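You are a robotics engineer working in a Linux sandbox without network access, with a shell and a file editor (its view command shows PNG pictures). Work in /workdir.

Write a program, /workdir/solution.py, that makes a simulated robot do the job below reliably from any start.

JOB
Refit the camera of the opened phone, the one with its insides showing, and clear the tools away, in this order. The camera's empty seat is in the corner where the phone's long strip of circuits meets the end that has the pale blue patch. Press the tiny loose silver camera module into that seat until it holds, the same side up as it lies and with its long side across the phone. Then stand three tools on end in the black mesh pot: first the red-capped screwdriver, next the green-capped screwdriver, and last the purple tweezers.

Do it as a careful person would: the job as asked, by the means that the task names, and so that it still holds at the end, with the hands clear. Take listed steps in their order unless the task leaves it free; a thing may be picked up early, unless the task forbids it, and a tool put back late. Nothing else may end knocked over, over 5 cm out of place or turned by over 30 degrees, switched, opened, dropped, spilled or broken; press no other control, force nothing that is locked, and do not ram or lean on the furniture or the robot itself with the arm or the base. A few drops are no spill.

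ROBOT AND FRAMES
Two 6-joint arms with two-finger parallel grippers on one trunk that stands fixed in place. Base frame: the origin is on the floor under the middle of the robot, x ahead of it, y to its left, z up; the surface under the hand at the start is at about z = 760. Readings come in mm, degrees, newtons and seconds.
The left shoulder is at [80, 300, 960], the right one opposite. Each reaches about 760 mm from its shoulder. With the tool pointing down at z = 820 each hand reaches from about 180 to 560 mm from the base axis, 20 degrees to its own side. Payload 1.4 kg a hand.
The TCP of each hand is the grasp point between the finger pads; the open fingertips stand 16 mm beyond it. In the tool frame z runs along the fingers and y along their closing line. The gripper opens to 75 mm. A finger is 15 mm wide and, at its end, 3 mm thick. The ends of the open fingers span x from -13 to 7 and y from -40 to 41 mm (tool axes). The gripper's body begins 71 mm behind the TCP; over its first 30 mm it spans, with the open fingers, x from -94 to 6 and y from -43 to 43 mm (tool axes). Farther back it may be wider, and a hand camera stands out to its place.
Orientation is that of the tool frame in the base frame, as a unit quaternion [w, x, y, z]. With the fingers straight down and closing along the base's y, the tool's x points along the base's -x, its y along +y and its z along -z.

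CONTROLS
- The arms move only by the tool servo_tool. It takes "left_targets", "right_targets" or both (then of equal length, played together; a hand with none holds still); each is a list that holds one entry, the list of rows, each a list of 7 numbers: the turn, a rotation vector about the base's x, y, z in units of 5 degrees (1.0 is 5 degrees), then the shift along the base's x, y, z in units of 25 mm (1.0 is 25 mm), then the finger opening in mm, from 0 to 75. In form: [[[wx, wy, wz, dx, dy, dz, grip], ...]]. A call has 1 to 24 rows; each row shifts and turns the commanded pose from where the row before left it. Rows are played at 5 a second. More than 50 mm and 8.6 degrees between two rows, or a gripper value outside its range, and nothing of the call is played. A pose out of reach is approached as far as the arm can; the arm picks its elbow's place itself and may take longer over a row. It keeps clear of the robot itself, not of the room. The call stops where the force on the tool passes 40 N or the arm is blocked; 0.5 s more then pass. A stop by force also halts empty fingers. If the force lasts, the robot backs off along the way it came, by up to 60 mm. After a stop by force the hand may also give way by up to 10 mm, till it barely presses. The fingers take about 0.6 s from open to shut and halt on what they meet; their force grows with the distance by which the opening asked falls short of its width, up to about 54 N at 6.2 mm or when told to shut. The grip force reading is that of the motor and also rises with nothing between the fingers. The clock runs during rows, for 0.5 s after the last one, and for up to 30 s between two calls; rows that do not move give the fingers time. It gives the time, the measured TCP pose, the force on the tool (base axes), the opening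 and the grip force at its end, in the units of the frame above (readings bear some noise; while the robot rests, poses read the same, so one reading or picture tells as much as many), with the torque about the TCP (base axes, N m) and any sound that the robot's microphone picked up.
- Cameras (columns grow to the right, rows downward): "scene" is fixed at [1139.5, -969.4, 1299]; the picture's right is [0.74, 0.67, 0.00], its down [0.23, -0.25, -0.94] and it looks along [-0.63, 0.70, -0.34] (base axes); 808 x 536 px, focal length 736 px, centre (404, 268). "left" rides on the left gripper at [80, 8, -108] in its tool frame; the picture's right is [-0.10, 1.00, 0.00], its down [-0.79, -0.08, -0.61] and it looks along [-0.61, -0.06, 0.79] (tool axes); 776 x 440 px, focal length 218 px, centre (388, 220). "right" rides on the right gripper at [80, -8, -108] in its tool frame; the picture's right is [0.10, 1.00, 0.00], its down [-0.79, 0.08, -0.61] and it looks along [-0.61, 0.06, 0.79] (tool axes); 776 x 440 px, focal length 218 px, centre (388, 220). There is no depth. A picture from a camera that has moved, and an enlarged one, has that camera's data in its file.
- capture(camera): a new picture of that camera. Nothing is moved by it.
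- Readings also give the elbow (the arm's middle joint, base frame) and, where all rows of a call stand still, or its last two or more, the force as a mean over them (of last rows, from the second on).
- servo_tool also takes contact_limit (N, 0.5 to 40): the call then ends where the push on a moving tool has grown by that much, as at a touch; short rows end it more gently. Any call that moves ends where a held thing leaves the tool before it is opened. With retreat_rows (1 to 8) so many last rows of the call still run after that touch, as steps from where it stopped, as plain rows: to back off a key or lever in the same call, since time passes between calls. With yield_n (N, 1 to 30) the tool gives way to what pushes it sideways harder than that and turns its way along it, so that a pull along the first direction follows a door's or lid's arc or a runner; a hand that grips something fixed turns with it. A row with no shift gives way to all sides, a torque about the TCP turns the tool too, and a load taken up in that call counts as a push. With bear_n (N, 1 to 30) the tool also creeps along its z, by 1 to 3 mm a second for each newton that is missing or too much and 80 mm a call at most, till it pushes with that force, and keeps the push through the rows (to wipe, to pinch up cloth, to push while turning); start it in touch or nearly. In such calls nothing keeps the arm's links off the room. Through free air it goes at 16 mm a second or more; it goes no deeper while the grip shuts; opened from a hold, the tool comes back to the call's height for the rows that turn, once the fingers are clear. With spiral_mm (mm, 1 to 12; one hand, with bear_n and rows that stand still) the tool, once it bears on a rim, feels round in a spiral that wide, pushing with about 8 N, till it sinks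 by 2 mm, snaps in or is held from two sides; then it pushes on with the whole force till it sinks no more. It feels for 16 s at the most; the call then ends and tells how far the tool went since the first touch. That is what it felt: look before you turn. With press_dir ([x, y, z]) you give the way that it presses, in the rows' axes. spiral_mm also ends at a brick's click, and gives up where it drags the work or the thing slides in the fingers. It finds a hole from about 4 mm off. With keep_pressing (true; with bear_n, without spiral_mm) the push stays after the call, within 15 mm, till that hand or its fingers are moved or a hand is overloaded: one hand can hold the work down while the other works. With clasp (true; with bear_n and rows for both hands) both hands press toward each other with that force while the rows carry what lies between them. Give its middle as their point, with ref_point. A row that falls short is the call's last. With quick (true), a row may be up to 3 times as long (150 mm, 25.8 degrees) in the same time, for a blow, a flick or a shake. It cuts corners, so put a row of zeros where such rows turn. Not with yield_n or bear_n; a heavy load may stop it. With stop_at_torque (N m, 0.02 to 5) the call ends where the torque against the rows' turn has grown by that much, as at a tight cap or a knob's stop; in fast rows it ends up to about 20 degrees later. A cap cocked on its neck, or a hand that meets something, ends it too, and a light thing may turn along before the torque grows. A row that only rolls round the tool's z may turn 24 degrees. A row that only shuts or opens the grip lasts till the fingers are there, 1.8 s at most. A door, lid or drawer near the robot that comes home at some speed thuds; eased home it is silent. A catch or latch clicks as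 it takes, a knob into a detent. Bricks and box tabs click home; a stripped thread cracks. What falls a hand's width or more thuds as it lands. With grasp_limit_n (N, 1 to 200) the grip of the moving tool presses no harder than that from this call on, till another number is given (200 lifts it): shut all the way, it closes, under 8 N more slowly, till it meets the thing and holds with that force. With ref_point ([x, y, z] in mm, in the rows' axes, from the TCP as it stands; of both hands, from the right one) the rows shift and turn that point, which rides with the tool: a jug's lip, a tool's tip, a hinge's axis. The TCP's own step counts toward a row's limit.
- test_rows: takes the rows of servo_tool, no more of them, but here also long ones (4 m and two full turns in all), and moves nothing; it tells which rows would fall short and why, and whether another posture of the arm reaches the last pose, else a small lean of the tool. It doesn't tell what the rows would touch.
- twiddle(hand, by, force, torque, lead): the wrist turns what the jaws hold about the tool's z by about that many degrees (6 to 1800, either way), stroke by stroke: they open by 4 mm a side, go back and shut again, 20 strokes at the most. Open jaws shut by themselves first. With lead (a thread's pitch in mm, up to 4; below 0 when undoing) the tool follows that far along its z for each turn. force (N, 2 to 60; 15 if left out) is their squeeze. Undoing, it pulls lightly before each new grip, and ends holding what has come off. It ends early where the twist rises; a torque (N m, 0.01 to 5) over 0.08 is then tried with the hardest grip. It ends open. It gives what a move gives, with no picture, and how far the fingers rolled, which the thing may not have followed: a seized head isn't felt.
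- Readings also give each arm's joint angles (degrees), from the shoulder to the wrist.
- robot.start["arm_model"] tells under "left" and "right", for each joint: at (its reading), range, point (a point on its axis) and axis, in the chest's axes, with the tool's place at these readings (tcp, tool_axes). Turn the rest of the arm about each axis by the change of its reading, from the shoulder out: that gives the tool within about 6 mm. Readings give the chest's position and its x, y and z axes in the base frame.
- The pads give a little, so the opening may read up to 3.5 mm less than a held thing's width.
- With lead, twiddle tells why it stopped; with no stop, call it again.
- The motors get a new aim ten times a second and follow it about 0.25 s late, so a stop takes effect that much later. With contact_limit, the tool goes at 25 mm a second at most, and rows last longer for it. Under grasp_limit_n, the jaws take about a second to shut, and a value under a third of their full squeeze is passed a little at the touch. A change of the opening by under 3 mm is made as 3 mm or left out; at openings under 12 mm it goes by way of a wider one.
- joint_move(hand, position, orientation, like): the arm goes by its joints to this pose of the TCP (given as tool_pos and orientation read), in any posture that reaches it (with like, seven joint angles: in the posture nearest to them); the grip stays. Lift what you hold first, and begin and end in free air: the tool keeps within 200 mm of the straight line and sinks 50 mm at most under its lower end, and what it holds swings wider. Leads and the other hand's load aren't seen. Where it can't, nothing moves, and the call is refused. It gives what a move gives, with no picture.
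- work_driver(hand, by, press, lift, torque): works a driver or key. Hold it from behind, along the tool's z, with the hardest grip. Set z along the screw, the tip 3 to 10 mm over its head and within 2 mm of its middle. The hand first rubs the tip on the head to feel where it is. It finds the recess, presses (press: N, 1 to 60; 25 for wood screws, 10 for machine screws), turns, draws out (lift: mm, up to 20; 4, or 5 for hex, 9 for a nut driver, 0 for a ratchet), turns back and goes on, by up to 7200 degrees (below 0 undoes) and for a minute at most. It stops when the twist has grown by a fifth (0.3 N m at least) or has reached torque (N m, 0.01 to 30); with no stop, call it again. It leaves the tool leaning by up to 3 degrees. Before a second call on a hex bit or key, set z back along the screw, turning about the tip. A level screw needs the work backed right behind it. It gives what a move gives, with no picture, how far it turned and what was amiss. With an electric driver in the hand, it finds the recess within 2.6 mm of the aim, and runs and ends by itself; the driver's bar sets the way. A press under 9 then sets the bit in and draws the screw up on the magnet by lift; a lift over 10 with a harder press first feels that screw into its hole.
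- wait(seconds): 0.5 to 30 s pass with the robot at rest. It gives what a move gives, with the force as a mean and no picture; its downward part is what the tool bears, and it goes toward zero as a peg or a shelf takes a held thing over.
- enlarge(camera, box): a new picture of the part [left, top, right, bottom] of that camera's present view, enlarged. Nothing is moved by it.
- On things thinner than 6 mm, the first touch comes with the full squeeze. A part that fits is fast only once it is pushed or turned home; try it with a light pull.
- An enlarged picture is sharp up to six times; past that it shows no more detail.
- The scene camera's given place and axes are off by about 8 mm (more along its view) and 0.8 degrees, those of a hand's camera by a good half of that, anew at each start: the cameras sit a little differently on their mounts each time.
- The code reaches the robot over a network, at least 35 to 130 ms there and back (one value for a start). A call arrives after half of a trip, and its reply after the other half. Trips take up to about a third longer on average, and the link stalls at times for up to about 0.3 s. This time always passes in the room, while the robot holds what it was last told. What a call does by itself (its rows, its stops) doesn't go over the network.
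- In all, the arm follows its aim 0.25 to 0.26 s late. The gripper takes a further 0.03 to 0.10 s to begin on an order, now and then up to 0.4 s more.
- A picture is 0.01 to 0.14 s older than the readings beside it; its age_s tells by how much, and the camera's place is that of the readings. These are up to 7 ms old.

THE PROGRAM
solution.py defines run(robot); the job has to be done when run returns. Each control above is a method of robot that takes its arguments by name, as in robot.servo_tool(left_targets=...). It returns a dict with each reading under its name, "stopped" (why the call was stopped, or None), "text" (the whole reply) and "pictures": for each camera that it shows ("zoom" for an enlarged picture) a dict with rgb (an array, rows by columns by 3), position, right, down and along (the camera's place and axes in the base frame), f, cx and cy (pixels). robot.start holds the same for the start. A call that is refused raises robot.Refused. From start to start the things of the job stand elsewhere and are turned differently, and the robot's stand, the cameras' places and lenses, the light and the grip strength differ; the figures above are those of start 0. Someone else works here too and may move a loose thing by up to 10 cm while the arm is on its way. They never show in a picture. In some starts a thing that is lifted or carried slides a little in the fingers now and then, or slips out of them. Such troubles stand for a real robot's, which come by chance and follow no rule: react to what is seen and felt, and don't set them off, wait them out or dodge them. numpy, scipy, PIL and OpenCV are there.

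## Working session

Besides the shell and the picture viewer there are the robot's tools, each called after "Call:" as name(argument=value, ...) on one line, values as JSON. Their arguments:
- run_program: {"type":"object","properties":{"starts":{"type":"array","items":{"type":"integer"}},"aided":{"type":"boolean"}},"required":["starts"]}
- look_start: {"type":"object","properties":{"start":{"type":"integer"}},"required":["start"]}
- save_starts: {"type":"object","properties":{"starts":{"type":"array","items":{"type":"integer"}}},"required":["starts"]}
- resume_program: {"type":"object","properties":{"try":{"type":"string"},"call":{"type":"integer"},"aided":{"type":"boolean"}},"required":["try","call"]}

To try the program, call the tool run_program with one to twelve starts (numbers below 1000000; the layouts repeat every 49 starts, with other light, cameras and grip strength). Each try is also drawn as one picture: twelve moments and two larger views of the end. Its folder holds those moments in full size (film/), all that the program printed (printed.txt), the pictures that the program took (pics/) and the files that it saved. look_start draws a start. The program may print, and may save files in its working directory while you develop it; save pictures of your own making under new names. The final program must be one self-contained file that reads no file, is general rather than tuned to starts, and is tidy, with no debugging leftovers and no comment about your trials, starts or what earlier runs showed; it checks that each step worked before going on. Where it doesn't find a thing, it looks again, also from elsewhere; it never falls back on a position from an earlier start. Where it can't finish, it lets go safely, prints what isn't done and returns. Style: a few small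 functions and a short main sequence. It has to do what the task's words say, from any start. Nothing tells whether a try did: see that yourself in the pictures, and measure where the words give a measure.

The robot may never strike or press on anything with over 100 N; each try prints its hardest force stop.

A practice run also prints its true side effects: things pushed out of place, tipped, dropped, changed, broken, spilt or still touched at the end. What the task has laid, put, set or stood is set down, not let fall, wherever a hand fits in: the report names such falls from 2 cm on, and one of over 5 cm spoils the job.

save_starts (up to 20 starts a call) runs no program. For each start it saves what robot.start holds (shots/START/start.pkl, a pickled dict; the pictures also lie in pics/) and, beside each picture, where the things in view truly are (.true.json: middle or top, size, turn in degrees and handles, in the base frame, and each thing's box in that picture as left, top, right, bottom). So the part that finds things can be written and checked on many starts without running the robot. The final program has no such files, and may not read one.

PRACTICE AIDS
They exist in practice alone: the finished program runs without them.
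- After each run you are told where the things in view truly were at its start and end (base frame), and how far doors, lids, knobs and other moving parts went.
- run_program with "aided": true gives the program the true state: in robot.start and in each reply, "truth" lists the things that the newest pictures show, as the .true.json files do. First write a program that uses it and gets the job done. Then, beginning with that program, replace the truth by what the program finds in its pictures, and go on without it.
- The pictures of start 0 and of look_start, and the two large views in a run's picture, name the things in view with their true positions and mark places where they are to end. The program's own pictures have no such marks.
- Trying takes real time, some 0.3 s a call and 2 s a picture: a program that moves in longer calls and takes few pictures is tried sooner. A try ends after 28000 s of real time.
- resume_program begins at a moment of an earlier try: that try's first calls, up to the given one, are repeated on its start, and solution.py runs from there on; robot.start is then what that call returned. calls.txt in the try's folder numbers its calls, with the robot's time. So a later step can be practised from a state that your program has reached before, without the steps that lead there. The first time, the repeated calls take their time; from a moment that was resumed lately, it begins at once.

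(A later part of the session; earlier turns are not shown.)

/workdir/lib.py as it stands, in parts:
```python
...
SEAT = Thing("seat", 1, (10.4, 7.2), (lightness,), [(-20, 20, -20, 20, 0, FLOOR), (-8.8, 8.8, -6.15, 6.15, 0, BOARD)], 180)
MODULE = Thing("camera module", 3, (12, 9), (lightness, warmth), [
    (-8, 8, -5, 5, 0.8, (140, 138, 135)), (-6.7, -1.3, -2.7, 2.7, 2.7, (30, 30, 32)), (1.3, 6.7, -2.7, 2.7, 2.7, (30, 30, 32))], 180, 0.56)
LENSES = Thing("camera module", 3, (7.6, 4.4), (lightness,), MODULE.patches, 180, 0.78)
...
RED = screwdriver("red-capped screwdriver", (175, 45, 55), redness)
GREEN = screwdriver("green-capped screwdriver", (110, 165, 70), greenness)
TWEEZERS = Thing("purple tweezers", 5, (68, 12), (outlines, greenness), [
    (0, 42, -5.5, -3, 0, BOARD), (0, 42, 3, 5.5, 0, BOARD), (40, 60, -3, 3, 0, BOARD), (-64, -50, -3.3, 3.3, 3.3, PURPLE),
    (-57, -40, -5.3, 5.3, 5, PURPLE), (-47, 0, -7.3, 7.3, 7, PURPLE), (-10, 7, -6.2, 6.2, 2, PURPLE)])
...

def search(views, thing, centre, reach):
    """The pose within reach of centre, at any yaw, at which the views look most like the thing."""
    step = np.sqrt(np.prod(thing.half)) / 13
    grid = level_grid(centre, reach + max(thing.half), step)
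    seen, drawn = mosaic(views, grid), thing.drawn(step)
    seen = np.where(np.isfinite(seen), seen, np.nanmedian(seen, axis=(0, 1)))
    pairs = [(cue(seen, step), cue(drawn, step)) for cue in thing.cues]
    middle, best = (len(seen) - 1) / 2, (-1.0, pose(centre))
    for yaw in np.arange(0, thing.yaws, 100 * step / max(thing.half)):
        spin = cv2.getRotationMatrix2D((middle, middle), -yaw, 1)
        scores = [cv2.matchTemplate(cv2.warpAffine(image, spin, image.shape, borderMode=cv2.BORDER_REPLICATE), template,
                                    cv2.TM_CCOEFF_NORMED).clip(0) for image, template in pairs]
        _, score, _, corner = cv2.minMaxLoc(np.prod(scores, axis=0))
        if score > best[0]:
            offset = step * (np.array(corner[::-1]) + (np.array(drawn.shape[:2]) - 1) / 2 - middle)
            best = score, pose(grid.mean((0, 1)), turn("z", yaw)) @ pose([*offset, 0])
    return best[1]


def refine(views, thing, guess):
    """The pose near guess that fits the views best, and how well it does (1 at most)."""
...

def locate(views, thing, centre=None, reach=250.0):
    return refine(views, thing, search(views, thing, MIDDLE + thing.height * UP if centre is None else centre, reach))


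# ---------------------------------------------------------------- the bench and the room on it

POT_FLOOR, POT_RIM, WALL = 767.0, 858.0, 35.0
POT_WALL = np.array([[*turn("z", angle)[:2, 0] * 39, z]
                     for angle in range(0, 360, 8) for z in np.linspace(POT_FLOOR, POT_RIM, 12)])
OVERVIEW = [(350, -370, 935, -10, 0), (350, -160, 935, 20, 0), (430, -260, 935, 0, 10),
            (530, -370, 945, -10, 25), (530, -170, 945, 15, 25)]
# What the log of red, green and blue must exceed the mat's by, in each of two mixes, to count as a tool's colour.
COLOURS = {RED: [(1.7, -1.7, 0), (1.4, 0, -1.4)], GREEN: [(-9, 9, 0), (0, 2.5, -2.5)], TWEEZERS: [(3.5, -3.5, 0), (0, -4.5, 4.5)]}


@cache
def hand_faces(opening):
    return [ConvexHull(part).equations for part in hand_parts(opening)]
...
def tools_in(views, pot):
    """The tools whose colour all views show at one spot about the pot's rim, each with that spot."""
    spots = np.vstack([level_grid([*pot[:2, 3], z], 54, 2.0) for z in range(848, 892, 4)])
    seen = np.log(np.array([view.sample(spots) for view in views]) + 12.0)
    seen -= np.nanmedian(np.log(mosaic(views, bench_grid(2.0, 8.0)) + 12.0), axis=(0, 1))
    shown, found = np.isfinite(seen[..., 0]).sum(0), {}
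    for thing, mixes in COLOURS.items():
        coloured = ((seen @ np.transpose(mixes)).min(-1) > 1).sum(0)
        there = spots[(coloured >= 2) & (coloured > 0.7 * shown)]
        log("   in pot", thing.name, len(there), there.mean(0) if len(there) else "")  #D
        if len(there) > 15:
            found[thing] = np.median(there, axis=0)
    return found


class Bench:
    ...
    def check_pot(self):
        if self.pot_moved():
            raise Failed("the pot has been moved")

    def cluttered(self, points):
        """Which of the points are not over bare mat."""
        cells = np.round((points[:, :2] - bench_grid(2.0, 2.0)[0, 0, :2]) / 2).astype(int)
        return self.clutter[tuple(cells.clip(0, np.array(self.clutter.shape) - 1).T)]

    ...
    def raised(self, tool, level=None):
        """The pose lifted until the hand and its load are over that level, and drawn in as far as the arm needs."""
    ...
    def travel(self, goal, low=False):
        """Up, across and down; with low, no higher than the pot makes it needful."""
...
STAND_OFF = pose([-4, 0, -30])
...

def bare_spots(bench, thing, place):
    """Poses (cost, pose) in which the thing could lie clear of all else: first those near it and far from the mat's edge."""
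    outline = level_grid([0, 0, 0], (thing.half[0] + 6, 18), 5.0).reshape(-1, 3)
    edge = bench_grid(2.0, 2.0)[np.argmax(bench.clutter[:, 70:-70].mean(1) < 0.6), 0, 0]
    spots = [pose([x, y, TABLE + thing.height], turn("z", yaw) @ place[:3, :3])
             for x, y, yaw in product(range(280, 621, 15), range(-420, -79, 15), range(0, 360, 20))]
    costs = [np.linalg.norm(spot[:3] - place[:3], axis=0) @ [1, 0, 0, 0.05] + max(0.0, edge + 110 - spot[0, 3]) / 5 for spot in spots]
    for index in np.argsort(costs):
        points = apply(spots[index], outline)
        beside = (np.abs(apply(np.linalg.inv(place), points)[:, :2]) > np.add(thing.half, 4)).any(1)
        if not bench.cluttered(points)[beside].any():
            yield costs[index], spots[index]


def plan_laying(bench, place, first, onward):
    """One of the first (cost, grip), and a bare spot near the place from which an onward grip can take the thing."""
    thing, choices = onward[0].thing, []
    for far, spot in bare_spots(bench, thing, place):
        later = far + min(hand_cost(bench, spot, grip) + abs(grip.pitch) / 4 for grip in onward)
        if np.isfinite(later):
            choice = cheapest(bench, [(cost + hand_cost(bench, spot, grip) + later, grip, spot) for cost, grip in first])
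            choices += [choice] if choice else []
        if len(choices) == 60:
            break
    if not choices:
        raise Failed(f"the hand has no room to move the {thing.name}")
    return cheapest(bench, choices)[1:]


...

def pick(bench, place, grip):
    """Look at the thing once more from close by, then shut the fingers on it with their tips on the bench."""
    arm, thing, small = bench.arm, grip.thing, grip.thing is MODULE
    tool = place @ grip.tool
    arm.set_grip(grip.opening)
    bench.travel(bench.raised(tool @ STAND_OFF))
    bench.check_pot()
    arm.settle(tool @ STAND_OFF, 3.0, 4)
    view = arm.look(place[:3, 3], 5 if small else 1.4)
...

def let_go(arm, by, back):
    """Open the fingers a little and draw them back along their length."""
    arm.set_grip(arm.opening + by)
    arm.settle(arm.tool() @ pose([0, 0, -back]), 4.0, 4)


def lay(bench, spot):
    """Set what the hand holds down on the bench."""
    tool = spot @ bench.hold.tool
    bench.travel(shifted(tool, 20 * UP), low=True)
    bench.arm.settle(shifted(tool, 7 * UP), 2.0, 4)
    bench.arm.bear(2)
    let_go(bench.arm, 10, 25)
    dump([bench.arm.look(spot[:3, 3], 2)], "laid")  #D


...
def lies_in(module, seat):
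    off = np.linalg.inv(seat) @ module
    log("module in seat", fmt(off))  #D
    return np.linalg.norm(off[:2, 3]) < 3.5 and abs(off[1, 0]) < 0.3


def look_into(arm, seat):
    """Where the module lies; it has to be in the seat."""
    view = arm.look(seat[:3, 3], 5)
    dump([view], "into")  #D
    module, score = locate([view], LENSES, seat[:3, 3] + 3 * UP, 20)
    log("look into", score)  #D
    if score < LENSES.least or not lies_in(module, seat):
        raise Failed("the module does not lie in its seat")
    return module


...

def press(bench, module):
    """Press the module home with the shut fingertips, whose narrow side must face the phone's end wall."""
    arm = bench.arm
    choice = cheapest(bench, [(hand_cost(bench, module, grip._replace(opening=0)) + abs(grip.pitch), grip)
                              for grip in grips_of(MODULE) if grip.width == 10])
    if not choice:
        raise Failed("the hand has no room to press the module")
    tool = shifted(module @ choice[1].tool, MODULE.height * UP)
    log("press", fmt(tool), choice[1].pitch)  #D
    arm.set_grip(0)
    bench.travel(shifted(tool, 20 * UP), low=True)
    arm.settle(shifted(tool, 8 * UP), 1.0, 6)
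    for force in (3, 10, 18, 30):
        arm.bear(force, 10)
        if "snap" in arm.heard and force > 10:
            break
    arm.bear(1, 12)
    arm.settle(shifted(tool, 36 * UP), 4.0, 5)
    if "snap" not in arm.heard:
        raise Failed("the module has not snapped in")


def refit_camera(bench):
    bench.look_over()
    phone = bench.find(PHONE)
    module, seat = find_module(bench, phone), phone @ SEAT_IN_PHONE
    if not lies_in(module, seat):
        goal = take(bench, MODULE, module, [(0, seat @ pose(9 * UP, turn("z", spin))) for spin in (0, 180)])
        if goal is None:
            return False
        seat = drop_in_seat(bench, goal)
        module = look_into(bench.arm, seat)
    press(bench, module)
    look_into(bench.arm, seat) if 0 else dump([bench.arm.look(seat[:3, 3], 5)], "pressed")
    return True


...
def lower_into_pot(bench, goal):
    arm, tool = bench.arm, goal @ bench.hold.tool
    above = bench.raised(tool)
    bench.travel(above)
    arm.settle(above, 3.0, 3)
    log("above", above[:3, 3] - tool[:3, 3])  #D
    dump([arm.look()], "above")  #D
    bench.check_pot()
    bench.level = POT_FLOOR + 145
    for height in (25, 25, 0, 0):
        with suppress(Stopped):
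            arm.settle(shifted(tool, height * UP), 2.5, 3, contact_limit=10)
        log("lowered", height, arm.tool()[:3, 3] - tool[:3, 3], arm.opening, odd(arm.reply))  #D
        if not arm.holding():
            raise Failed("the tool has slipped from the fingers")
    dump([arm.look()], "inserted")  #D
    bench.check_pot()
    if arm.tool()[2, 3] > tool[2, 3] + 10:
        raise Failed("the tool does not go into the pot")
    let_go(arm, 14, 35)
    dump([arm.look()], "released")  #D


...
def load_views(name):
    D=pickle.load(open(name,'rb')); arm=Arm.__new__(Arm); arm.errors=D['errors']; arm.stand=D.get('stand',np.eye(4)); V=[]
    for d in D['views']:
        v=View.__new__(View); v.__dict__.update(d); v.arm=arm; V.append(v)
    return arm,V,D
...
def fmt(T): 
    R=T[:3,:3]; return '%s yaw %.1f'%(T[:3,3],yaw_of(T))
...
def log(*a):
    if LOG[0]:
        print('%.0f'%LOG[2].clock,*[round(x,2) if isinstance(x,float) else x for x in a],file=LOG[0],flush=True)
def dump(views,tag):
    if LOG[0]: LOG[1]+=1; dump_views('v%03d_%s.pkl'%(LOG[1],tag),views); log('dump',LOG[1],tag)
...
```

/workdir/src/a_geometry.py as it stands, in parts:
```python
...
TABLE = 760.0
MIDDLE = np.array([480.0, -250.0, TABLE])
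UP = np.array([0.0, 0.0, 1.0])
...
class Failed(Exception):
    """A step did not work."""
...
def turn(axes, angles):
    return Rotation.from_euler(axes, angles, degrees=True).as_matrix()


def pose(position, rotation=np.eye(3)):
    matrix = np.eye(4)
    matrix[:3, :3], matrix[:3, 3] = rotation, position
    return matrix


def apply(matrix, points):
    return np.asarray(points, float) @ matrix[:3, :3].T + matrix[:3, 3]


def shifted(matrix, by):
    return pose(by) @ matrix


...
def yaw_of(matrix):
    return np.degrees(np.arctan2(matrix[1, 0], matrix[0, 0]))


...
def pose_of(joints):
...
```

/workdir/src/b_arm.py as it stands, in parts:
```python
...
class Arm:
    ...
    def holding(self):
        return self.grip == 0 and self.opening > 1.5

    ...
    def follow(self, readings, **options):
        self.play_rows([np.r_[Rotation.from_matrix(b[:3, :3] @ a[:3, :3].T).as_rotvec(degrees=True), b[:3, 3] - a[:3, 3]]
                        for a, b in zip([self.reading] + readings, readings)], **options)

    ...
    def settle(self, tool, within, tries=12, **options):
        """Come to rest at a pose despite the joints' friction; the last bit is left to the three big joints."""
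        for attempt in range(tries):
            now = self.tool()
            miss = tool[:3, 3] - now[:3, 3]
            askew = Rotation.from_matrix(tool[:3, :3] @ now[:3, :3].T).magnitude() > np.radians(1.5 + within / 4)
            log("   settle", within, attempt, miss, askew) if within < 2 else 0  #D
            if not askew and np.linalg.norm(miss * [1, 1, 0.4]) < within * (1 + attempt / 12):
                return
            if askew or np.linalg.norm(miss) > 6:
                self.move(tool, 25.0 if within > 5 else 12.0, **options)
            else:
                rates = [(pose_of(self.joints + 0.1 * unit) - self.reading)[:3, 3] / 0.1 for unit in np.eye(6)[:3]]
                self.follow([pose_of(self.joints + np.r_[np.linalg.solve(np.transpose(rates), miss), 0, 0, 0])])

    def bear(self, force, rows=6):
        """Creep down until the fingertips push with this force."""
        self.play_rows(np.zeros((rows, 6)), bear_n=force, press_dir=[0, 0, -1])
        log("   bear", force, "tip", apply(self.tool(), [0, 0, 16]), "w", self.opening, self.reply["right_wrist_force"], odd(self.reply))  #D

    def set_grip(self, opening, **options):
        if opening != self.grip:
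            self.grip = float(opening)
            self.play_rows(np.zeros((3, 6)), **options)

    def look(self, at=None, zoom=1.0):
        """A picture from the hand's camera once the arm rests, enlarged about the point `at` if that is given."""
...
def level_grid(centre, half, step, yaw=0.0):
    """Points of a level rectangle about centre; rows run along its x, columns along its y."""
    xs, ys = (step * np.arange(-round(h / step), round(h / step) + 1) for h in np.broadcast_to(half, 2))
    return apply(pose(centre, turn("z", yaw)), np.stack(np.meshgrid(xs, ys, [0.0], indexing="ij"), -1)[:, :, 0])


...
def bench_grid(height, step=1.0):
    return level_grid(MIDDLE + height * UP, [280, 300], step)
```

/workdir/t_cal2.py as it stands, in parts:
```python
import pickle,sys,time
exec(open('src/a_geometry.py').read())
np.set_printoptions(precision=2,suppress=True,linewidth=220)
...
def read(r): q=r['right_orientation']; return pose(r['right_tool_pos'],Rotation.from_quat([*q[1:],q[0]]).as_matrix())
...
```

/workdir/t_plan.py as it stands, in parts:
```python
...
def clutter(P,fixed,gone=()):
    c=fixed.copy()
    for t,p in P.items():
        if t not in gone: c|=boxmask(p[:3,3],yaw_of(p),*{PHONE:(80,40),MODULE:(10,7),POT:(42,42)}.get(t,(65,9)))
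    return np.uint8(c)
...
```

View /workdir/tmp/a.png

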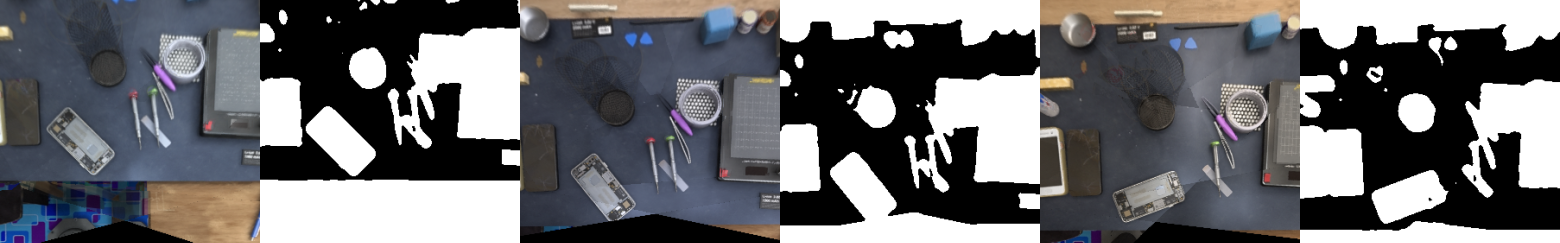

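```bash
cd /workdir; cat > ed.py <<'E'
def sub(path,a,b):
    s=open(path).read(); assert s.count(a)==1,(path,s.count(a),a); open(path,'w').write(s.replace(a,b))
def between(path,a,b,new):
    s=open(path).read(); i=s.index(a); j=s.index(b,i) if b else len(s); open(path,'w').write(s[:i]+new+s[j:])
A,B,C,D,E,F='src/a_geometry.py','src/b_arm.py','src/c_calibrate.py','src/d_find.py','src/e_bench.py','src/f_job.py'
E
python - <<'X'
from ed import *
sub(D,'''def search(views, thing, centre, reach):
    """The pose within reach of centre, at any yaw, at which the views look most like the thing."""''','''def search(views, thing, centre, reach, yaws):
    """The pose within reach of centre, at one of the yaws, at which the views look most like the thing."""''')
sub(D,'for yaw in np.arange(0, thing.yaws, 100 * step / max(thing.half)):','for yaw in yaws:')
between(D,'def locate(',None,'''def locate(views, thing, centre=None, reach=250.0):
    """The thing's pose and its score, at any yaw and anywhere on the bench unless a centre is given."""
    yaws = np.arange(0, thing.yaws, 7.7 * np.sqrt(min(thing.half) / max(thing.half)))
    return refine(views, thing, search(views, thing, MIDDLE + thing.height * UP if centre is None else centre, reach, yaws))


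def confirm(view, thing, expected, least, reach=9.0):
    """The exact pose of a thing that has to be seen about where it is expected."""
    place, score = refine([view], thing, search([view], thing, expected[:3, 3], reach, [yaw_of(expected)]))
    log("confirm", thing.name, fmt(np.linalg.inv(expected) @ place), score)  #D
    dump([view], "confirm")  #D
    if score < least or np.linalg.norm((place - expected)[:3, 3]) > 1.5 * reach:
        raise Failed(f"the {thing.name} is not where it should be")
    return place


''')
between(B,'''            else:
                rates =''','    def bear(','''            else:
                self.nudge(miss)

    def nudge(self, by):
        """A small shift by the three big joints alone, since the wrist's joints move in jerks."""
        rates = [(pose_of(self.joints + 0.1 * unit) - self.reading)[:3, 3] / 0.1 for unit in np.eye(6)[:3]]
        self.follow([pose_of(self.joints + np.r_[np.linalg.solve(np.transpose(rates), by), 0, 0, 0])])

    def touch(self, tool):
        """Come down on a surface at about the height of the pose, in steps so as not to drift aside; returns the miss."""
        self.settle(shifted(tool, 9 * UP), 1.5, 5)
        for _ in range(9):
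            miss = (tool - self.tool())[:3, 3]
            log("   step", -miss, self.reply["right_wrist_force"])  #D
            if miss[2] > -1:
                break
            self.nudge(np.maximum(miss, [-9, -9, -2.5]))
        self.bear(3)
        log("touch", (self.tool() - tool)[:3, 3])  #D
        return (self.tool() - tool)[:3, 3]

''')
sub(B,'"""Come to rest at a pose despite the joints\' friction; the last bit is left to the three big joints."""','"""Come to rest at a pose despite the joints\' friction."""')
sub(E,'if len(there) > 15:','if len(there) > 6:')
between(E,'def bare_spots','def plan_laying','''def bare_spots(bench, thing, place):
    """(cost, pose) in which the thing could lie clear of all else: first those near it and far from the mat's edge."""
    around = level_grid([0, 0, 0], (thing.half[0] + 25, 45), 5.0).reshape(-1, 3)
    under = (np.abs(around[:, :2]) < (thing.half[0] + 8, 18)).all(1)
    edge = bench_grid(2.0, 2.0)[np.argmax(bench.clutter[:, 70:-70].mean(1) < 0.6), 0, 0]
    spots = [pose([x, y, TABLE + thing.height], turn("z", yaw) @ place[:3, :3])
             for x, y, yaw in product(range(280, 621, 15), range(-420, -79, 15), range(0, 360, 20))]
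    costs = [np.linalg.norm(spot[:3] - place[:3], axis=0) @ [1, 0, 0, 0.05] + max(0.0, edge + 110 - spot[0, 3]) / 5 for spot in spots]
    for index in np.argsort(costs):
        points = apply(spots[index], around)
        itself = (np.abs(apply(np.linalg.inv(place), points)[:, :2]) < np.add(thing.half, 10)).all(1)
        others = bench.cluttered(points) * ~itself
        if not others[under].any():
            yield costs[index] + 40 * others.mean(), spots[index]


''')
between(F,'def pick(','def let_go','''def come_down_on(bench, thing, place, hand):
    """From just above the thing, look at it once more and bring the fingertips down to `hand`, a pose in its frame."""
    arm = bench.arm
    arm.settle(place @ hand @ STAND_OFF, 3.0, 4)
    if thing is MODULE:
        place = confirm(arm.look(place[:3, 3], 5), LENSES, place, 0.6)
    else:
        place = confirm(arm.look(place[:3, 3], 1.4), thing, place, 0.45)
    return arm.touch(place @ hand)


def pick(bench, place, grip):
    """Shut the fingers on the thing with their tips on the bench."""
    arm, thing, small = bench.arm, grip.thing, grip.thing is MODULE
    arm.set_grip(grip.opening)
    bench.travel(bench.raised(place @ grip.tool @ STAND_OFF))
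    bench.check_pot()
    if come_down_on(bench, thing, place, grip.tool)[2] > 10:
        raise Failed(f"a finger landed on something beside the {thing.name}")
    bench.hold, bench.taken_at = grip, place
    t0 = arm.tool()  #D
    arm.set_grip(0, grasp_limit_n=20 if small else 40)
    log("shut", arm.tool()[:3, 3] - t0[:3, 3], arm.opening)  #D
    if not arm.holding() or arm.opening > grip.width + 3:
        dump([arm.look(place[:3, 3], 6 if small else 2)], "missed")  #D
        let_go(arm, 12, 25)
        raise Failed(f"the fingers missed the {thing.name}")
    bench.check_pot()


''')
sub(F,'''    bench.arm.settle(shifted(tool, 7 * UP), 2.0, 4)
    bench.arm.bear(2)
''','''    bench.arm.touch(tool)
''')
sub(F,'''    dump([bench.arm.look(spot[:3, 3], 2)], "laid")  #D
''','')
between(F,'def look_into','def press(','''def module_in(arm, seat):
    """Where the module lies; it has to be in the seat."""
    module = confirm(arm.look(seat[:3, 3], 5), LENSES, shifted(seat, MODULE.height * UP), 0.6)
    if not lies_in(module, seat):
        raise Failed("the camera module has missed its seat")
    return module


def drop_in_seat(bench, goal):
    """Line the module up with the seat, both seen in one picture, let it go just over the phone's rim and return the seat."""
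    arm, over_seat = bench.arm, UP * (goal[2, 3] - TABLE - SEAT.height)
    bench.travel(goal @ bench.hold.tool @ STAND_OFF, low=True)
    view = arm.look(goal[:3, 3], 4)
    seat = confirm(view, SEAT, shifted(goal, -over_seat), 0.7)
    module = confirm(view, LENSES, arm.tool() @ np.linalg.inv(bench.hold.tool), 0.6)
    tool = shifted(seat, over_seat) @ np.linalg.inv(module) @ arm.tool()
    arm.settle(shifted(tool, 6 * UP), 1.5, 4)
    arm.settle(tool, 0.5, 20)
    log("drop miss", (arm.tool() - tool)[:3, 3], "dir", tool[:2, 0])  #D
    let_go(arm, 6, 36)
    return seat


''')
between(F,'    tool = shifted(module @ choice','    for force in','''    hand = shifted(choice[1].tool, MODULE.height * UP)
    log("press", fmt(module @ hand), choice[1].pitch)  #D
    arm.set_grip(0)
    bench.travel(module @ hand @ STAND_OFF, low=True)
    if np.linalg.norm(come_down_on(bench, MODULE, module, hand)[:2]) > 3.5:
        raise Failed("the fingertips came down beside the camera module")
''')
sub(F,'for force in (3, 10, 18, 30):','for force in (10, 18, 30):')
sub(F,'''    arm.bear(1, 12)
    arm.settle(shifted(tool, 36 * UP), 4.0, 5)
''','''    arm.bear(1, 12)
    arm.settle(module @ hand @ STAND_OFF, 4.0, 5)
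''')
sub(F,'''        raise Failed("the module has not snapped in")
''','''        raise Failed("the camera module has not snapped in")
    confirm(arm.look(module[:3, 3], 5), LENSES, module, 0.6)
''')
sub(F,'''        seat = drop_in_seat(bench, goal)
        module = look_into(bench.arm, seat)
''','''        module = module_in(bench.arm, drop_in_seat(bench, goal))
''')
sub(F,'''    look_into(bench.arm, seat) if 0 else dump([bench.arm.look(seat[:3, 3], 5)], "pressed")
''','')
sub(F,'''    dump([arm.look()], "released")  #D
''','')
X
./build.sh </dev/null; cat > t_gate.py <<'E'
from lib import *
import lib,glob,re
lib.log=lambda *a: print(*a)
for r in ['018_start52','018_start50','018_start110']:
    L=open(f'runs/{r}/log.txt').read().split('\n'); place=None
    for l in L:
        m=re.match(r'\d+ find (\S+).*\[(.*)\] yaw (\S+)',l)
        if m and m[1] not in('pot','phone'): place=pose([float(x) for x in m[2].split()],turn('z',float(m[3]))); th={'m':LENSES,'r':RED,'g':GREEN,'p':TWEEZERS}[m[1][0]]
        m=re.match(r'\d+ dump (\d+) gate',l)
        if m and int(m[1])<(22 if '52' in r else 99):
            arm,V,D=load_views(f'runs/{r}/v%03d_gate.pkl'%int(m[1]))
            try: confirm(V[0],th,place,.45)
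            except Failed as e: print(e)
E
python t_gate.py
```

```text
confirm camera module [1.18 1.3  0.  ] yaw -0.1 0.9666610489528421
confirm camera module [4.18 0.07 0.  ] yaw -0.7 0.9779855143414733
confirm camera module [4.3  0.07 0.  ] yaw 0.2 0.9780358360739327
confirm camera module [4.76 0.31 0.  ] yaw -0.1 0.9776628306712889
confirm camera module [ 2.11 -0.68  0.  ] yaw -0.1 0.9782798345687076
confirm red-capped screwdriver [-6.75 -0.24  0.  ] yaw 0.4 0.7022962074486379
confirm red-capped screwdriver [ 0.21 -0.08  0.  ] yaw 1.0 0.749157024532351
confirm green-capped screwdriver [-0.05 -0.13  0.  ] yaw 0.9 0.6620959728876863
confirm purple tweezers [1.58 2.12 0.  ] yaw -0.1 0.7036696257038002
confirm purple tweezers [0.7  0.74 0.  ] yaw -0.2 0.9123550076632528
confirm camera module [1.31 1.07 0.  ] yaw 0.3 0.9282468215087746
confirm red-capped screwdriver [ 2.22 -0.15  0.  ] yaw 1.1 0.6788332356083924
confirm green-capped screwdriver [-2.71 -0.77  0.  ] yaw 1.0 0.6307518777302605
confirm green-capped screwdriver [-2.14 -0.77  0.  ] yaw 1.4 0.6934086026663807
confirm purple tweezers [1.31 1.8  0.  ] yaw 0.5 0.6963351247468733
confirm purple tweezers [ 0.61 -1.68  0.  ] yaw -0.4 0.8614500243687123
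```

Call:
run_program(starts=[52,120,130,142,117])

```text
start 52: the program ran to its end; ended at 688 s after 519 calls; force stops 0; side effects: none; picture: runs/019_start52/film.png
truly, at the start (base frame, mm): opened phone middle [477.0, -140.0, 763.0], turned 21.0 degrees; red-capped screwdriver middle [528.0, -267.0, 766.0], turned 87.0 degrees; pen pot middle [666.0, -122.0, 809.0], turned 70.0 degrees; green-capped screwdriver middle [532.0, -310.0, 766.0], turned 87.0 degrees; purple tweezers middle [653.0, -313.0, 766.0], turned 39.0 degrees; steel pry card middle [513.0, -310.0, 760.0], turned -138.0 degrees; heating plate switch middle [513.0, -418.0, 780.0], turned to -11.0 degrees (shut -11.0, open 11.0); opened phone side key middle [426.0, -119.0, 764.0], slid to -0.0 (shut 0.0, open 1.0); green swivel cap middle [593.0, -302.0, 770.0], turned to -2.9 degrees (shut 0.0, open 360.0); red swivel cap middle [589.0, -259.0, 770.0], turned to -2.9 degrees (shut 0.0, open 360.0); steel tweezers leg middle [598.0, -329.0, 763.0], turned to -0.0 degrees (shut 0.0, open 1.0); steel tweezers middle [593.0, -325.0, 763.0], turned -154.0 degrees; camera module middle [590.0, -170.0, 761.0], turned -82.0 degrees; purple tweezers leg middle [649.0, -313.0, 766.0], turned to -0.0 degrees (shut 0.0, open 1.0); heating plate dial middle [514.0, -541.0, 788.0], turned to 0.0 degrees (shut 0.0, open 240.0); used phone battery middle [450.0, -555.0, 762.0], turned -94.0 degrees
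truly, at the end (base frame, mm): opened phone middle [477.0, -140.0, 763.0], turned 21.0 degrees; red-capped screwdriver middle [664.0, -118.0, 813.0], turned -32.0 degrees; pen pot middle [663.0, -119.0, 809.0], turned 65.0 degrees; green-capped screwdriver middle [660.0, -133.0, 814.0], turned 45.0 degrees; purple tweezers middle [659.0, -122.0, 820.0], turned -179.0 degrees; steel pry card middle [513.0, -311.0, 760.0], turned -138.0 degrees; heating plate switch middle [513.0, -418.0, 780.0], turned to -11.0 degrees (shut -11.0, open 11.0); camera module middle [407.0, -147.0, 763.0], turned -157.0 degrees; opened phone side key middle [426.0, -119.0, 764.0], slid to -0.0 (shut 0.0, open 1.0); steel tweezers leg middle [598.0, -329.0, 763.0], turned to -0.0 degrees (shut 0.0, open 1.0); steel tweezers middle [593.0, -325.0, 763.0], turned -154.0 degrees; white phone middle [556.0, 79.0, 765.0], turned -85.0 degrees; yellowed phone case middle [556.0, 79.0, 765.0], turned -85.0 degrees; heating plate dial middle [514.0, -541.0, 788.0], turned to 0.0 degrees (shut 0.0, open 240.0); used phone battery middle [450.0, -555.0, 762.0], turned -94.0 degrees; tape roll middle [668.0, -373.0, 770.0], turned -160.0 degrees
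truly, parts that move: heating plate switch turns from -11 (shut) to 11 (open) degrees: -11 at the start, -11 to -11 on the way, -11 at the end; opened phone side key slides from 0 (shut) to 1 (open) mm: -0 at the start, -0 to -0 on the way, -0 at the end; green swivel cap turns from 0 (shut) to 360 (open) degrees: -2.9 at the start, -2.9 to 5.1 on the way, 5.1 at the end; red swivel cap turns from 0 (shut) to 360 (open) degrees: -2.9 at the start, -3.4 to 2.6 on the way, -1.2 at the end; steel tweezers leg turns from 0 (shut) to 1 (open) degrees: -0 at the start, -0 to -0 on the way, -0 at the end; purple tweezers leg turns from 0 (shut) to 1 (open) degrees: -0 at the start, -0 to 1.1 on the way, 0 at the end; heating plate dial turns from 0 (shut) to 240 (open) degrees: 0 at the start, 0 to 0 on the way, 0 at the end; white phone side key slides from 0 (shut) to 1 (open) mm: -0 at the start, -0 to -0 on the way, -0 at the end
stopped in row 6 (right hand): the held thing left the tool
The job is done.

start 120: the program ran to its end; ended at 617 s after 457 calls; force stops 0; side effects: none; picture: runs/019_start120/film.png
truly, at the start (base frame, mm): opened phone middle [356.0, -114.0, 763.0], turned -176.0 degrees; red-capped screwdriver middle [428.0, -267.0, 766.0], turned 87.0 degrees; pen pot middle [567.0, -146.0, 809.0], turned -166.0 degrees; green-capped screwdriver middle [432.0, -310.0, 766.0], turned 87.0 degrees; purple tweezers middle [553.0, -313.0, 766.0], turned 39.0 degrees; steel pry card middle [413.0, -310.0, 760.0], turned -138.0 degrees; green swivel cap middle [493.0, -302.0, 770.0], turned to -2.9 degrees (shut 0.0, open 360.0); red swivel cap middle [489.0, -259.0, 770.0], turned to -2.9 degrees (shut 0.0, open 360.0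); heating plate switch middle [413.0, -418.0, 780.0], turned to -11.0 degrees (shut -11.0, open 11.0); steel tweezers leg middle [498.0, -329.0, 763.0], turned to -0.0 degrees (shut 0.0, open 1.0); steel tweezers middle [493.0, -325.0, 763.0], turned -154.0 degrees; opened phone side key middle [399.0, -149.0, 764.0], slid to -0.0 (shut 0.0, open 1.0); purple tweezers leg middle [549.0, -313.0, 766.0], turned to -0.0 degrees (shut 0.0, open 1.0); camera module middle [490.0, -170.0, 761.0], turned -82.0 degrees; tape roll middle [566.0, -370.0, 770.0], turned -160.0 degrees; bubble wrap middle [582.0, -366.0, 761.0], its own corners [[533.0, -314.0, 761.0], [527.0, -410.0, 761.0], [631.0, -418.0, 761.0], [637.0, -322.0, 761.0]], 100% lying open
truly, at the end (base frame, mm): opened phone middle [357.0, -114.0, 763.0], turned -176.0 degrees; red-capped screwdriver middle [582.0, -134.0, 819.0], turned -168.0 degrees; pen pot middle [568.0, -146.0, 809.0], turned -166.0 degrees; green-capped screwdriver middle [571.0, -139.0, 813.0], turned -18.0 degrees; purple tweezers middle [566.0, -147.0, 818.0], turned -159.0 degrees; steel pry card middle [413.0, -310.0, 760.0], turned -138.0 degrees; heating plate switch middle [413.0, -418.0, 780.0], turned to -11.0 degrees (shut -11.0, open 11.0); steel tweezers leg middle [495.0, -330.0, 763.0], turned to -0.0 degrees (shut 0.0, open 1.0); steel tweezers middle [489.0, -327.0, 763.0], turned -147.0 degrees; white phone middle [456.0, 79.0, 765.0], turned -85.0 degrees; yellowed phone case middle [456.0, 79.0, 765.0], turned -85.0 degrees; camera module middle [427.0, -127.0, 763.0], turned -177.0 degrees; tape roll middle [566.0, -370.0, 770.0], turned -160.0 degrees; purple tweezers leg middle [568.0, -149.0, 821.0], turned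 to -0.0 degrees (shut 0.0, open 1.0); green swivel cap middle [602.0, -156.0, 864.0], turned to -5.7 degrees (shut 0.0, open 360.0); lid middle [580.0, 73.0, 852.0], turned 14.0 degrees
truly, parts that move: green swivel cap turns from 0 (shut) to 360 (open) degrees: -2.9 at the start, -5.7 to 0.6 on the way, -5.7 at the end; red swivel cap turns from 0 (shut) to 360 (open) degrees: -2.9 at the start, -14.1 to -2.1 on the way, -10.5 at the end; heating plate switch turns from -11 (shut) to 11 (open) degrees: -11 at the start, -11 to -11 on the way, -11 at the end; steel tweezers leg turns from 0 (shut) to 1 (open) degrees: -0 at the start, -0 to -0 on the way, -0 at the end; opened phone side key slides from 0 (shut) to 1 (open) mm: -0 at the start, -0 to -0 on the way, -0 at the end; purple tweezers leg turns from 0 (shut) to 1 (open) degrees: -0 at the start, -0 to 1.1 on the way, -0 at the end; heating plate dial turns from 0 (shut) to 240 (open) degrees: 0 at the start, 0 to 0 on the way, 0 at the end; cracked black phone side key slides from 0 (shut) to 1 (open) mm: -0 at the start, -0 to -0 on the way, -0 at the end
the phone is not to be seen
The job is done.

start 130: the program ran to its end; ended at 562 s after 413 calls; force stops 0; side effects: none; picture: runs/019_start130/film.png
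truly, at the start (base frame, mm): opened phone middle [406.0, -166.0, 763.0], turned -174.0 degrees; red-capped screwdriver middle [478.0, -267.0, 766.0], turned 87.0 degrees; pen pot middle [617.0, -167.0, 809.0], turned 114.0 degrees; green-capped screwdriver middle [482.0, -310.0, 766.0], turned 87.0 degrees; purple tweezers middle [603.0, -313.0, 766.0], turned 39.0 degrees; steel pry card middle [463.0, -310.0, 760.0], turned -138.0 degrees; heating plate switch middle [463.0, -418.0, 780.0], turned to -11.0 degrees (shut -11.0, open 11.0); green swivel cap middle [543.0, -302.0, 770.0], turned to -2.9 degrees (shut 0.0, open 360.0); red swivel cap middle [539.0, -259.0, 770.0], turned to -2.9 degrees (shut 0.0, open 360.0); steel tweezers leg middle [548.0, -329.0, 763.0], turned to -0.0 degrees (shut 0.0, open 1.0); steel tweezers middle [543.0, -325.0, 763.0], turned -154.0 degrees; camera module middle [540.0, -170.0, 761.0], turned -82.0 degrees; purple tweezers leg middle [599.0, -313.0, 766.0], turned to -0.0 degrees (shut 0.0, open 1.0); tape roll middle [616.0, -370.0, 770.0], turned -160.0 degrees; heating plate dial middle [464.0, -541.0, 788.0], turned to 0.0 degrees (shut 0.0, open 240.0); bubble wrap middle [632.0, -366.0, 761.0], its own corners [[583.0, -314.0, 761.0], [577.0, -410.0, 761.0], [681.0, -418.0, 761.0], [687.0, -322.0, 761.0]], 100% lying open
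truly, at the end (base frame, mm): opened phone middle [406.0, -166.0, 763.0], turned -174.0 degrees; red-capped screwdriver middle [628.0, -153.0, 819.0], turned 72.0 degrees; pen pot middle [617.0, -168.0, 809.0], turned 113.0 degrees; green-capped screwdriver middle [620.0, -166.0, 813.0], turned 99.0 degrees; purple tweezers middle [614.0, -162.0, 819.0], turned -160.0 degrees; steel pry card middle [463.0, -310.0, 760.0], turned -138.0 degrees; opened phone side key middle [450.0, -199.0, 764.0], slid to -0.0 (shut 0.0, open 1.0); heating plate switch middle [463.0, -418.0, 780.0], turned to -11.0 degrees (shut -11.0, open 11.0); camera module middle [476.0, -177.0, 763.0], turned 5.0 degrees; steel tweezers leg middle [548.0, -329.0, 763.0], turned to -0.0 degrees (shut 0.0, open 1.0); steel tweezers middle [543.0, -325.0, 763.0], turned -154.0 degrees; white phone middle [506.0, 79.0, 765.0], turned -85.0 degrees; yellowed phone case middle [506.0, 79.0, 765.0], turned -85.0 degrees; purple tweezers leg middle [615.0, -165.0, 821.0], turned to -0.0 degrees (shut 0.0, open 1.0); green swivel cap middle [646.0, -190.0, 864.0], turned to -10.2 degrees (shut 0.0, open 360.0); heating plate dial middle [464.0, -541.0, 788.0], turned to 0.0 degrees (shut 0.0, open 240.0)
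truly, parts that move: heating plate switch turns from -11 (shut) to 11 (open) degrees: -11 at the start, -11 to -11 on the way, -11 at the end; green swivel cap turns from 0 (shut) to 360 (open) degrees: -2.9 at the start, -10.2 to 0.7 on the way, -10.2 at the end; red swivel cap turns from 0 (shut) to 360 (open) degrees: -2.9 at the start, -2.9 to 1.2 on the way, 1.2 at the end; steel tweezers leg turns from 0 (shut) to 1 (open) degrees: -0 at the start, -0 to -0 on the way, -0 at the end; purple tweezers leg turns from 0 (shut) to 1 (open) degrees: -0 at the start, -0 to 1.1 on the way, -0 at the end; heating plate dial turns from 0 (shut) to 240 (open) degrees: 0 at the start, 0 to 0 on the way, 0 at the end; white phone side key slides from 0 (shut) to 1 (open) mm: -0 at the start, -0 to -0 on the way, -0 at the end; opened phone side key slides from 0 (shut) to 1 (open) mm: -0 at the start, -0 to -0 on the way, -0 at the end
The job is done.

start 142: the program ran to its end; ended at 644 s after 450 calls; force stops 0; side effects: none; picture: runs/019_start142/film.png
truly, at the start (base frame, mm): opened phone middle [357.0, -100.0, 763.0], turned 179.0 degrees; red-capped screwdriver middle [378.0, -267.0, 766.0], turned 87.0 degrees; pen pot middle [516.0, -180.0, 809.0], turned -86.0 degrees; green-capped screwdriver middle [382.0, -310.0, 766.0], turned 87.0 degrees; purple tweezers middle [503.0, -313.0, 766.0], turned 39.0 degrees; green swivel cap middle [443.0, -302.0, 770.0], turned to -2.9 degrees (shut 0.0, open 360.0); red swivel cap middle [439.0, -259.0, 770.0], turned to -2.9 degrees (shut 0.0, open 360.0); steel pry card middle [363.0, -310.0, 760.0], turned -138.0 degrees; steel tweezers leg middle [448.0, -329.0, 763.0], turned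 to -0.0 degrees (shut 0.0, open 1.0); steel tweezers middle [443.0, -325.0, 763.0], turned -154.0 degrees; purple tweezers leg middle [499.0, -313.0, 766.0], turned to -0.0 degrees (shut 0.0, open 1.0); heating plate switch middle [363.0, -418.0, 780.0], turned to -11.0 degrees (shut -11.0, open 11.0); tape roll middle [516.0, -370.0, 770.0], turned -160.0 degrees; camera module middle [440.0, -170.0, 761.0], turned -82.0 degrees; bubble wrap middle [532.0, -366.0, 761.0], its own corners [[483.0, -314.0, 761.0], [477.0, -410.0, 761.0], [581.0, -418.0, 761.0], [587.0, -322.0, 761.0]], 100% lying open; opened phone side key middle [396.0, -138.0, 764.0], slid to -0.0 (shut 0.0, open 1.0)
truly, at the end (base frame, mm): opened phone middle [357.0, -100.0, 763.0], turned 179.0 degrees; red-capped screwdriver middle [525.0, -164.0, 819.0], turned 18.0 degrees; pen pot middle [518.0, -180.0, 809.0], turned -86.0 degrees; green-capped screwdriver middle [520.0, -178.0, 813.0], turned 10.0 degrees; purple tweezers middle [514.0, -180.0, 819.0], turned -165.0 degrees; steel pry card middle [363.0, -310.0, 760.0], turned -138.0 degrees; steel tweezers leg middle [448.0, -329.0, 763.0], turned to -0.0 degrees (shut 0.0, open 1.0); steel tweezers middle [443.0, -325.0, 763.0], turned -154.0 degrees; purple tweezers leg middle [516.0, -183.0, 821.0], turned to -0.0 degrees (shut 0.0, open 1.0); green swivel cap middle [553.0, -186.0, 866.0], turned to 8.7 degrees (shut 0.0, open 360.0); heating plate switch middle [363.0, -418.0, 780.0], turned to -11.0 degrees (shut -11.0, open 11.0); red swivel cap middle [535.0, -144.0, 877.0], turned to 4.2 degrees (shut 0.0, open 360.0); tape roll middle [517.0, -370.0, 770.0], turned -160.0 degrees; bubble wrap middle [532.0, -366.0, 761.0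], its own corners [[483.0, -314.0, 761.0], [477.0, -410.0, 761.0], [580.0, -418.0, 761.0], [587.0, -322.0, 761.0]], 100% lying open; white phone middle [406.0, 79.0, 765.0], turned -85.0 degrees; camera module middle [425.0, -120.0, 763.0], turned -2.0 degrees
truly, parts that move: green swivel cap turns from 0 (shut) to 360 (open) degrees: -2.9 at the start, -3 to 9.9 on the way, 8.7 at the end; red swivel cap turns from 0 (shut) to 360 (open) degrees: -2.9 at the start, -3.8 to 6.1 on the way, 4.2 at the end; steel tweezers leg turns from 0 (shut) to 1 (open) degrees: -0 at the start, -0 to -0 on the way, -0 at the end; purple tweezers leg turns from 0 (shut) to 1 (open) degrees: -0 at the start, -0 to 1.1 on the way, -0 at the end; heating plate switch turns from -11 (shut) to 11 (open) degrees: -11 at the start, -11 to -11 on the way, -11 at the end; opened phone side key slides from 0 (shut) to 1 (open) mm: -0 at the start, -0 to -0 on the way, -0 at the end; heating plate dial turns from 0 (shut) to 240 (open) degrees: 0 at the start, 0 to 0 on the way, 0 at the end; cracked black phone side key slides from 0 (shut) to 1 (open) mm: -0 at the start, -0 to -0 on the way, -0 at the end
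The job is done.

start 117: the program ran to its end; ended at 698 s after 501 calls; force stops 0; side effects: none; picture: runs/019_start117/film.png
truly, at the start (base frame, mm): opened phone middle [379.0, -128.0, 763.0], turned 171.0 degrees; red-capped screwdriver middle [428.0, -267.0, 766.0], turned 87.0 degrees; pen pot middle [580.0, -165.0, 809.0], turned 95.0 degrees; green-capped screwdriver middle [432.0, -310.0, 766.0], turned 87.0 degrees; purple tweezers middle [553.0, -313.0, 766.0], turned 39.0 degrees; steel pry card middle [413.0, -310.0, 760.0], turned -138.0 degrees; green swivel cap middle [493.0, -302.0, 770.0], turned to -2.9 degrees (shut 0.0, open 360.0); red swivel cap middle [489.0, -259.0, 770.0], turned to -2.9 degrees (shut 0.0, open 360.0); heating plate switch middle [413.0, -418.0, 780.0], turned to -11.0 degrees (shut -11.0, open 11.0); steel tweezers leg middle [498.0, -329.0, 763.0], turned to -0.0 degrees (shut 0.0, open 1.0); steel tweezers middle [493.0, -325.0, 763.0], turned -154.0 degrees; opened phone side key middle [413.0, -171.0, 764.0], slid to -0.0 (shut 0.0, open 1.0); purple tweezers leg middle [549.0, -313.0, 766.0], turned to -0.0 degrees (shut 0.0, open 1.0); camera module middle [490.0, -170.0, 761.0], turned -82.0 degrees; tape roll middle [566.0, -370.0, 770.0], turned -160.0 degrees; bubble wrap middle [582.0, -366.0, 761.0], its own corners [[533.0, -314.0, 761.0], [527.0, -410.0, 761.0], [631.0, -418.0, 761.0], [637.0, -322.0, 761.0]], 100% lying open
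truly, at the end (base frame, mm): opened phone middle [379.0, -128.0, 763.0], turned 171.0 degrees; red-capped screwdriver middle [583.0, -167.0, 813.0], turned 104.0 degrees; pen pot middle [578.0, -162.0, 809.0], turned 90.0 degrees; green-capped screwdriver middle [571.0, -175.0, 813.0], turned 51.0 degrees; purple tweezers middle [575.0, -158.0, 819.0], turned -179.0 degrees; steel pry card middle [413.0, -310.0, 760.0], turned -138.0 degrees; heating plate switch middle [413.0, -418.0, 780.0], turned to -11.0 degrees (shut -11.0, open 11.0); steel tweezers leg middle [498.0, -329.0, 763.0], turned to -0.0 degrees (shut 0.0, open 1.0); steel tweezers middle [493.0, -325.0, 763.0], turned -154.0 degrees; camera module middle [444.0, -156.0, 763.0], turned -8.0 degrees; white phone middle [456.0, 79.0, 765.0], turned -85.0 degrees; yellowed phone case middle [456.0, 79.0, 765.0], turned -85.0 degrees; green swivel cap middle [601.0, -189.0, 865.0], turned to -9.2 degrees (shut 0.0, open 360.0); tape roll middle [566.0, -370.0, 770.0], turned -160.0 degrees; purple tweezers leg middle [577.0, -161.0, 821.0], turned to -0.0 degrees (shut 0.0, open 1.0); lid middle [580.0, 73.0, 852.0], turned 14.0 degrees
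truly, parts that move: green swivel cap turns from 0 (shut) to 360 (open) degrees: -2.9 at the start, -9.2 to 4.2 on the way, -9.2 at the end; red swivel cap turns from 0 (shut) to 360 (open) degrees: -2.9 at the start, -9.3 to 3.3 on the way, 3.3 at the end; heating plate switch turns from -11 (shut) to 11 (open) degrees: -11 at the start, -11 to -11 on the way, -11 at the end; steel tweezers leg turns from 0 (shut) to 1 (open) degrees: -0 at the start, -0 to -0 on the way, -0 at the end; opened phone side key slides from 0 (shut) to 1 (open) mm: -0 at the start, -0 to -0 on the way, -0 at the end; purple tweezers leg turns from 0 (shut) to 1 (open) degrees: -0 at the start, -0 to 1.1 on the way, -0 at the end; heating plate dial turns from 0 (shut) to 240 (open) degrees: 0 at the start, 0 to 0 on the way, 0 at the end; white phone side key slides from 0 (shut) to 1 (open) mm: -0 at the start, -0 to -0 on the way, -0 at the end
the seat is not where it should be
stopped in row 23 (right hand): the held thing left the tool
stopped in row 6 (right hand): the held thing left the tool
The job is done.
```

```bash
cd /workdir; mkdir -p tmp/src_v3; cp src/*.py tmp/src_v3; cat > stats.py <<'E'
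import sys,glob,re,collections,numpy as np
S=collections.defaultdict(list)
def vec(l): return np.array([float(x) for x in re.search(r'\[(.*?)\]',l)[1].split()])
for r in sys.argv[1:]:
  for d in sorted(glob.glob(f'runs/{r}*')):
    s=d.split('start')[1]
    for l in open(d+'/log.txt'):
        w=l.replace('np.float64','').split(); t=w[0]; tag=f'{s}@{t}'
        if w[1]=='find': S['find '+w[2][:5]].append((float(w[-1]),tag))
        if w[1]=='confirm':
            S['conf '+w[2][:5]].append((float(w[-1]),tag)); S['-off '+w[2][:5]].append((-np.linalg.norm(vec(l)),tag))
        if w[1]=='touch': v=vec(l); S['-touch xy'].append((-np.hypot(*v[:2]),tag)); S['touch z'].append((v[2],tag))
        if w[1]=='shut': v=vec(l); S['-shut xy'].append((-np.hypot(*v[:2]),tag)); S['-shut z'].append((-v[2],tag))
        if w[1:4]==['module','in','seat']:
            v=vec(l)
            if np.hypot(*v[:2])<12: S['-in seat x'].append((-abs(v[0]),tag)); S['-in seat y'].append((-abs(v[1]),tag))
        if w[1:3]==['drop','miss']: S['-drop miss'].append((-np.hypot(*vec(l)[:2]),tag))
        if w[1:3]==['pot','bared']: S['-bared'].append((-int(w[3]),tag))
        if w[1:3]==['in','pot']:
            n=int(w[5])
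            if n: S['pot '+w[3][:3]].append((n,tag))
        if w[1]=='lowered' and w[2]=='0': S['-lowered z'].append((-abs(vec(l)[2]),tag))
        if w[1]=='bear' and 'snap' in l: S['-snap'].append((-float(w[2]),tag))
        if w[1]=='TROUBLE': print(tag,' '.join(w[2:14])[:70])
for k in sorted(S):
    v=sorted(S[k]); sg=-1 if k[0]=='-' else 1
    print('%-12s n%3d med %.2f best %.2f worst'%(k,len(v),sg*v[len(v)//2][0],sg*v[-1][0]),' '.join('%.2f(%s)'%(sg*a,b) for a,b in v[:3]))
E
python stats.py 019
```

```text
117@126 the seat is not where it should be [] [ 454.19 -159.91
117@137 stopped in row 23 (right hand): the held thing left the tool;
117@537 stopped in row 6 (right hand): the held thing left the tool;
120@156 the phone is not to be seen [] [ 549.84 -183.49 938.6
52@174 stopped in row 6 (right hand): the held thing left the tool;
-bared       n101 med 0.00 best 0.00 worst 165.00(117@388) 97.00(120@317) 0.00(117@113)
-drop miss   n  5 med 0.36 best 0.28 worst 0.50(142@190) 0.49(120@220) 0.36(117@195)
-in seat x   n  5 med 1.36 best 0.26 worst 1.87(120@224) 1.46(117@200) 1.36(142@195)
-in seat y   n  5 med 0.36 best 0.07 worst 0.94(130@199) 0.62(52@243) 0.36(120@224)
-lowered z   n 30 med 0.93 best 0.11 worst 16.58(117@384) 12.36(117@386) 4.00(52@656)
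-off camer   n 31 med 1.38 best 0.33 worst 4.25(117@189) 3.62(52@162) 3.41(120@256)
-off green   n  5 med 2.49 best 1.39 worst 3.06(130@342) 2.58(120@378) 2.49(52@392)
-off purpl   n 13 med 2.88 best 0.24 worst 6.53(120@476) 4.26(52@563) 3.92(117@577)
-off red-c   n  6 med 2.24 best 0.85 worst 3.60(130@254) 3.01(142@257) 2.45(142@316)
-off seat    n  6 med 1.05 best 0.49 worst 2.84(120@210) 2.32(142@183) 1.08(117@126)
-shut xy     n 35 med 1.90 best 0.10 worst 10.35(117@113) 7.10(117@534) 6.19(117@181)
-shut z      n 35 med -0.07 best -0.93 worst 2.75(130@350) 0.54(120@561) 0.47(130@261)
-snap        n  5 med 10.00 best 3.00 worst 10.00(117@221) 10.00(130@214) 10.00(142@211)
-touch xy    n 52 med 1.14 best 0.18 worst 4.04(52@122) 3.49(52@580) 2.72(52@493)
conf camer   n 31 med 0.98 best 0.99 worst 0.80(117@170) 0.90(142@107) 0.93(120@210)
conf green   n  5 med 0.65 best 0.67 worst 0.62(117@354) 0.63(52@392) 0.65(130@342)
conf purpl   n 13 med 0.86 best 0.92 worst 0.68(142@510) 0.69(117@453) 0.70(120@476)
conf red-c   n  6 med 0.74 best 0.76 worst 0.70(117@264) 0.72(142@257) 0.73(52@302)
conf seat    n  6 med 0.93 best 0.96 worst 0.69(117@126) 0.72(52@234) 0.92(117@189)
find green   n  5 med 0.72 best 0.77 worst 0.68(117@342) 0.68(52@380) 0.72(120@366)
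find modul   n 11 med 0.74 best 0.81 worst 0.60(142@154) 0.61(120@178) 0.66(120@89)
find phone   n 12 med 0.69 best 0.74 worst 0.23(120@156) 0.60(120@178) 0.61(120@89)
find pot     n 51 med 0.89 best 0.92 worst 0.85(117@622) 0.85(120@612) 0.86(117@319)
find purpl   n 13 med 0.81 best 0.86 worst 0.68(120@461) 0.70(117@436) 0.72(142@493)
find red-c   n  6 med 0.84 best 0.88 worst 0.79(52@292) 0.82(117@254) 0.84(120@279)
pot gre      n 23 med 90.00 best 195.00 worst 26.00(52@610) 28.00(52@449) 33.00(120@612)
pot pur      n  5 med 776.00 best 1517.00 worst 632.00(130@558) 700.00(120@612) 776.00(52@684)
pot red      n 33 med 82.00 best 311.00 worst 13.00(52@547) 23.00(52@470) 24.00(117@512)
touch z      n 52 med -1.04 best 1.53 worst -3.82(52@122) -3.68(52@108) -3.56(52@493)
```

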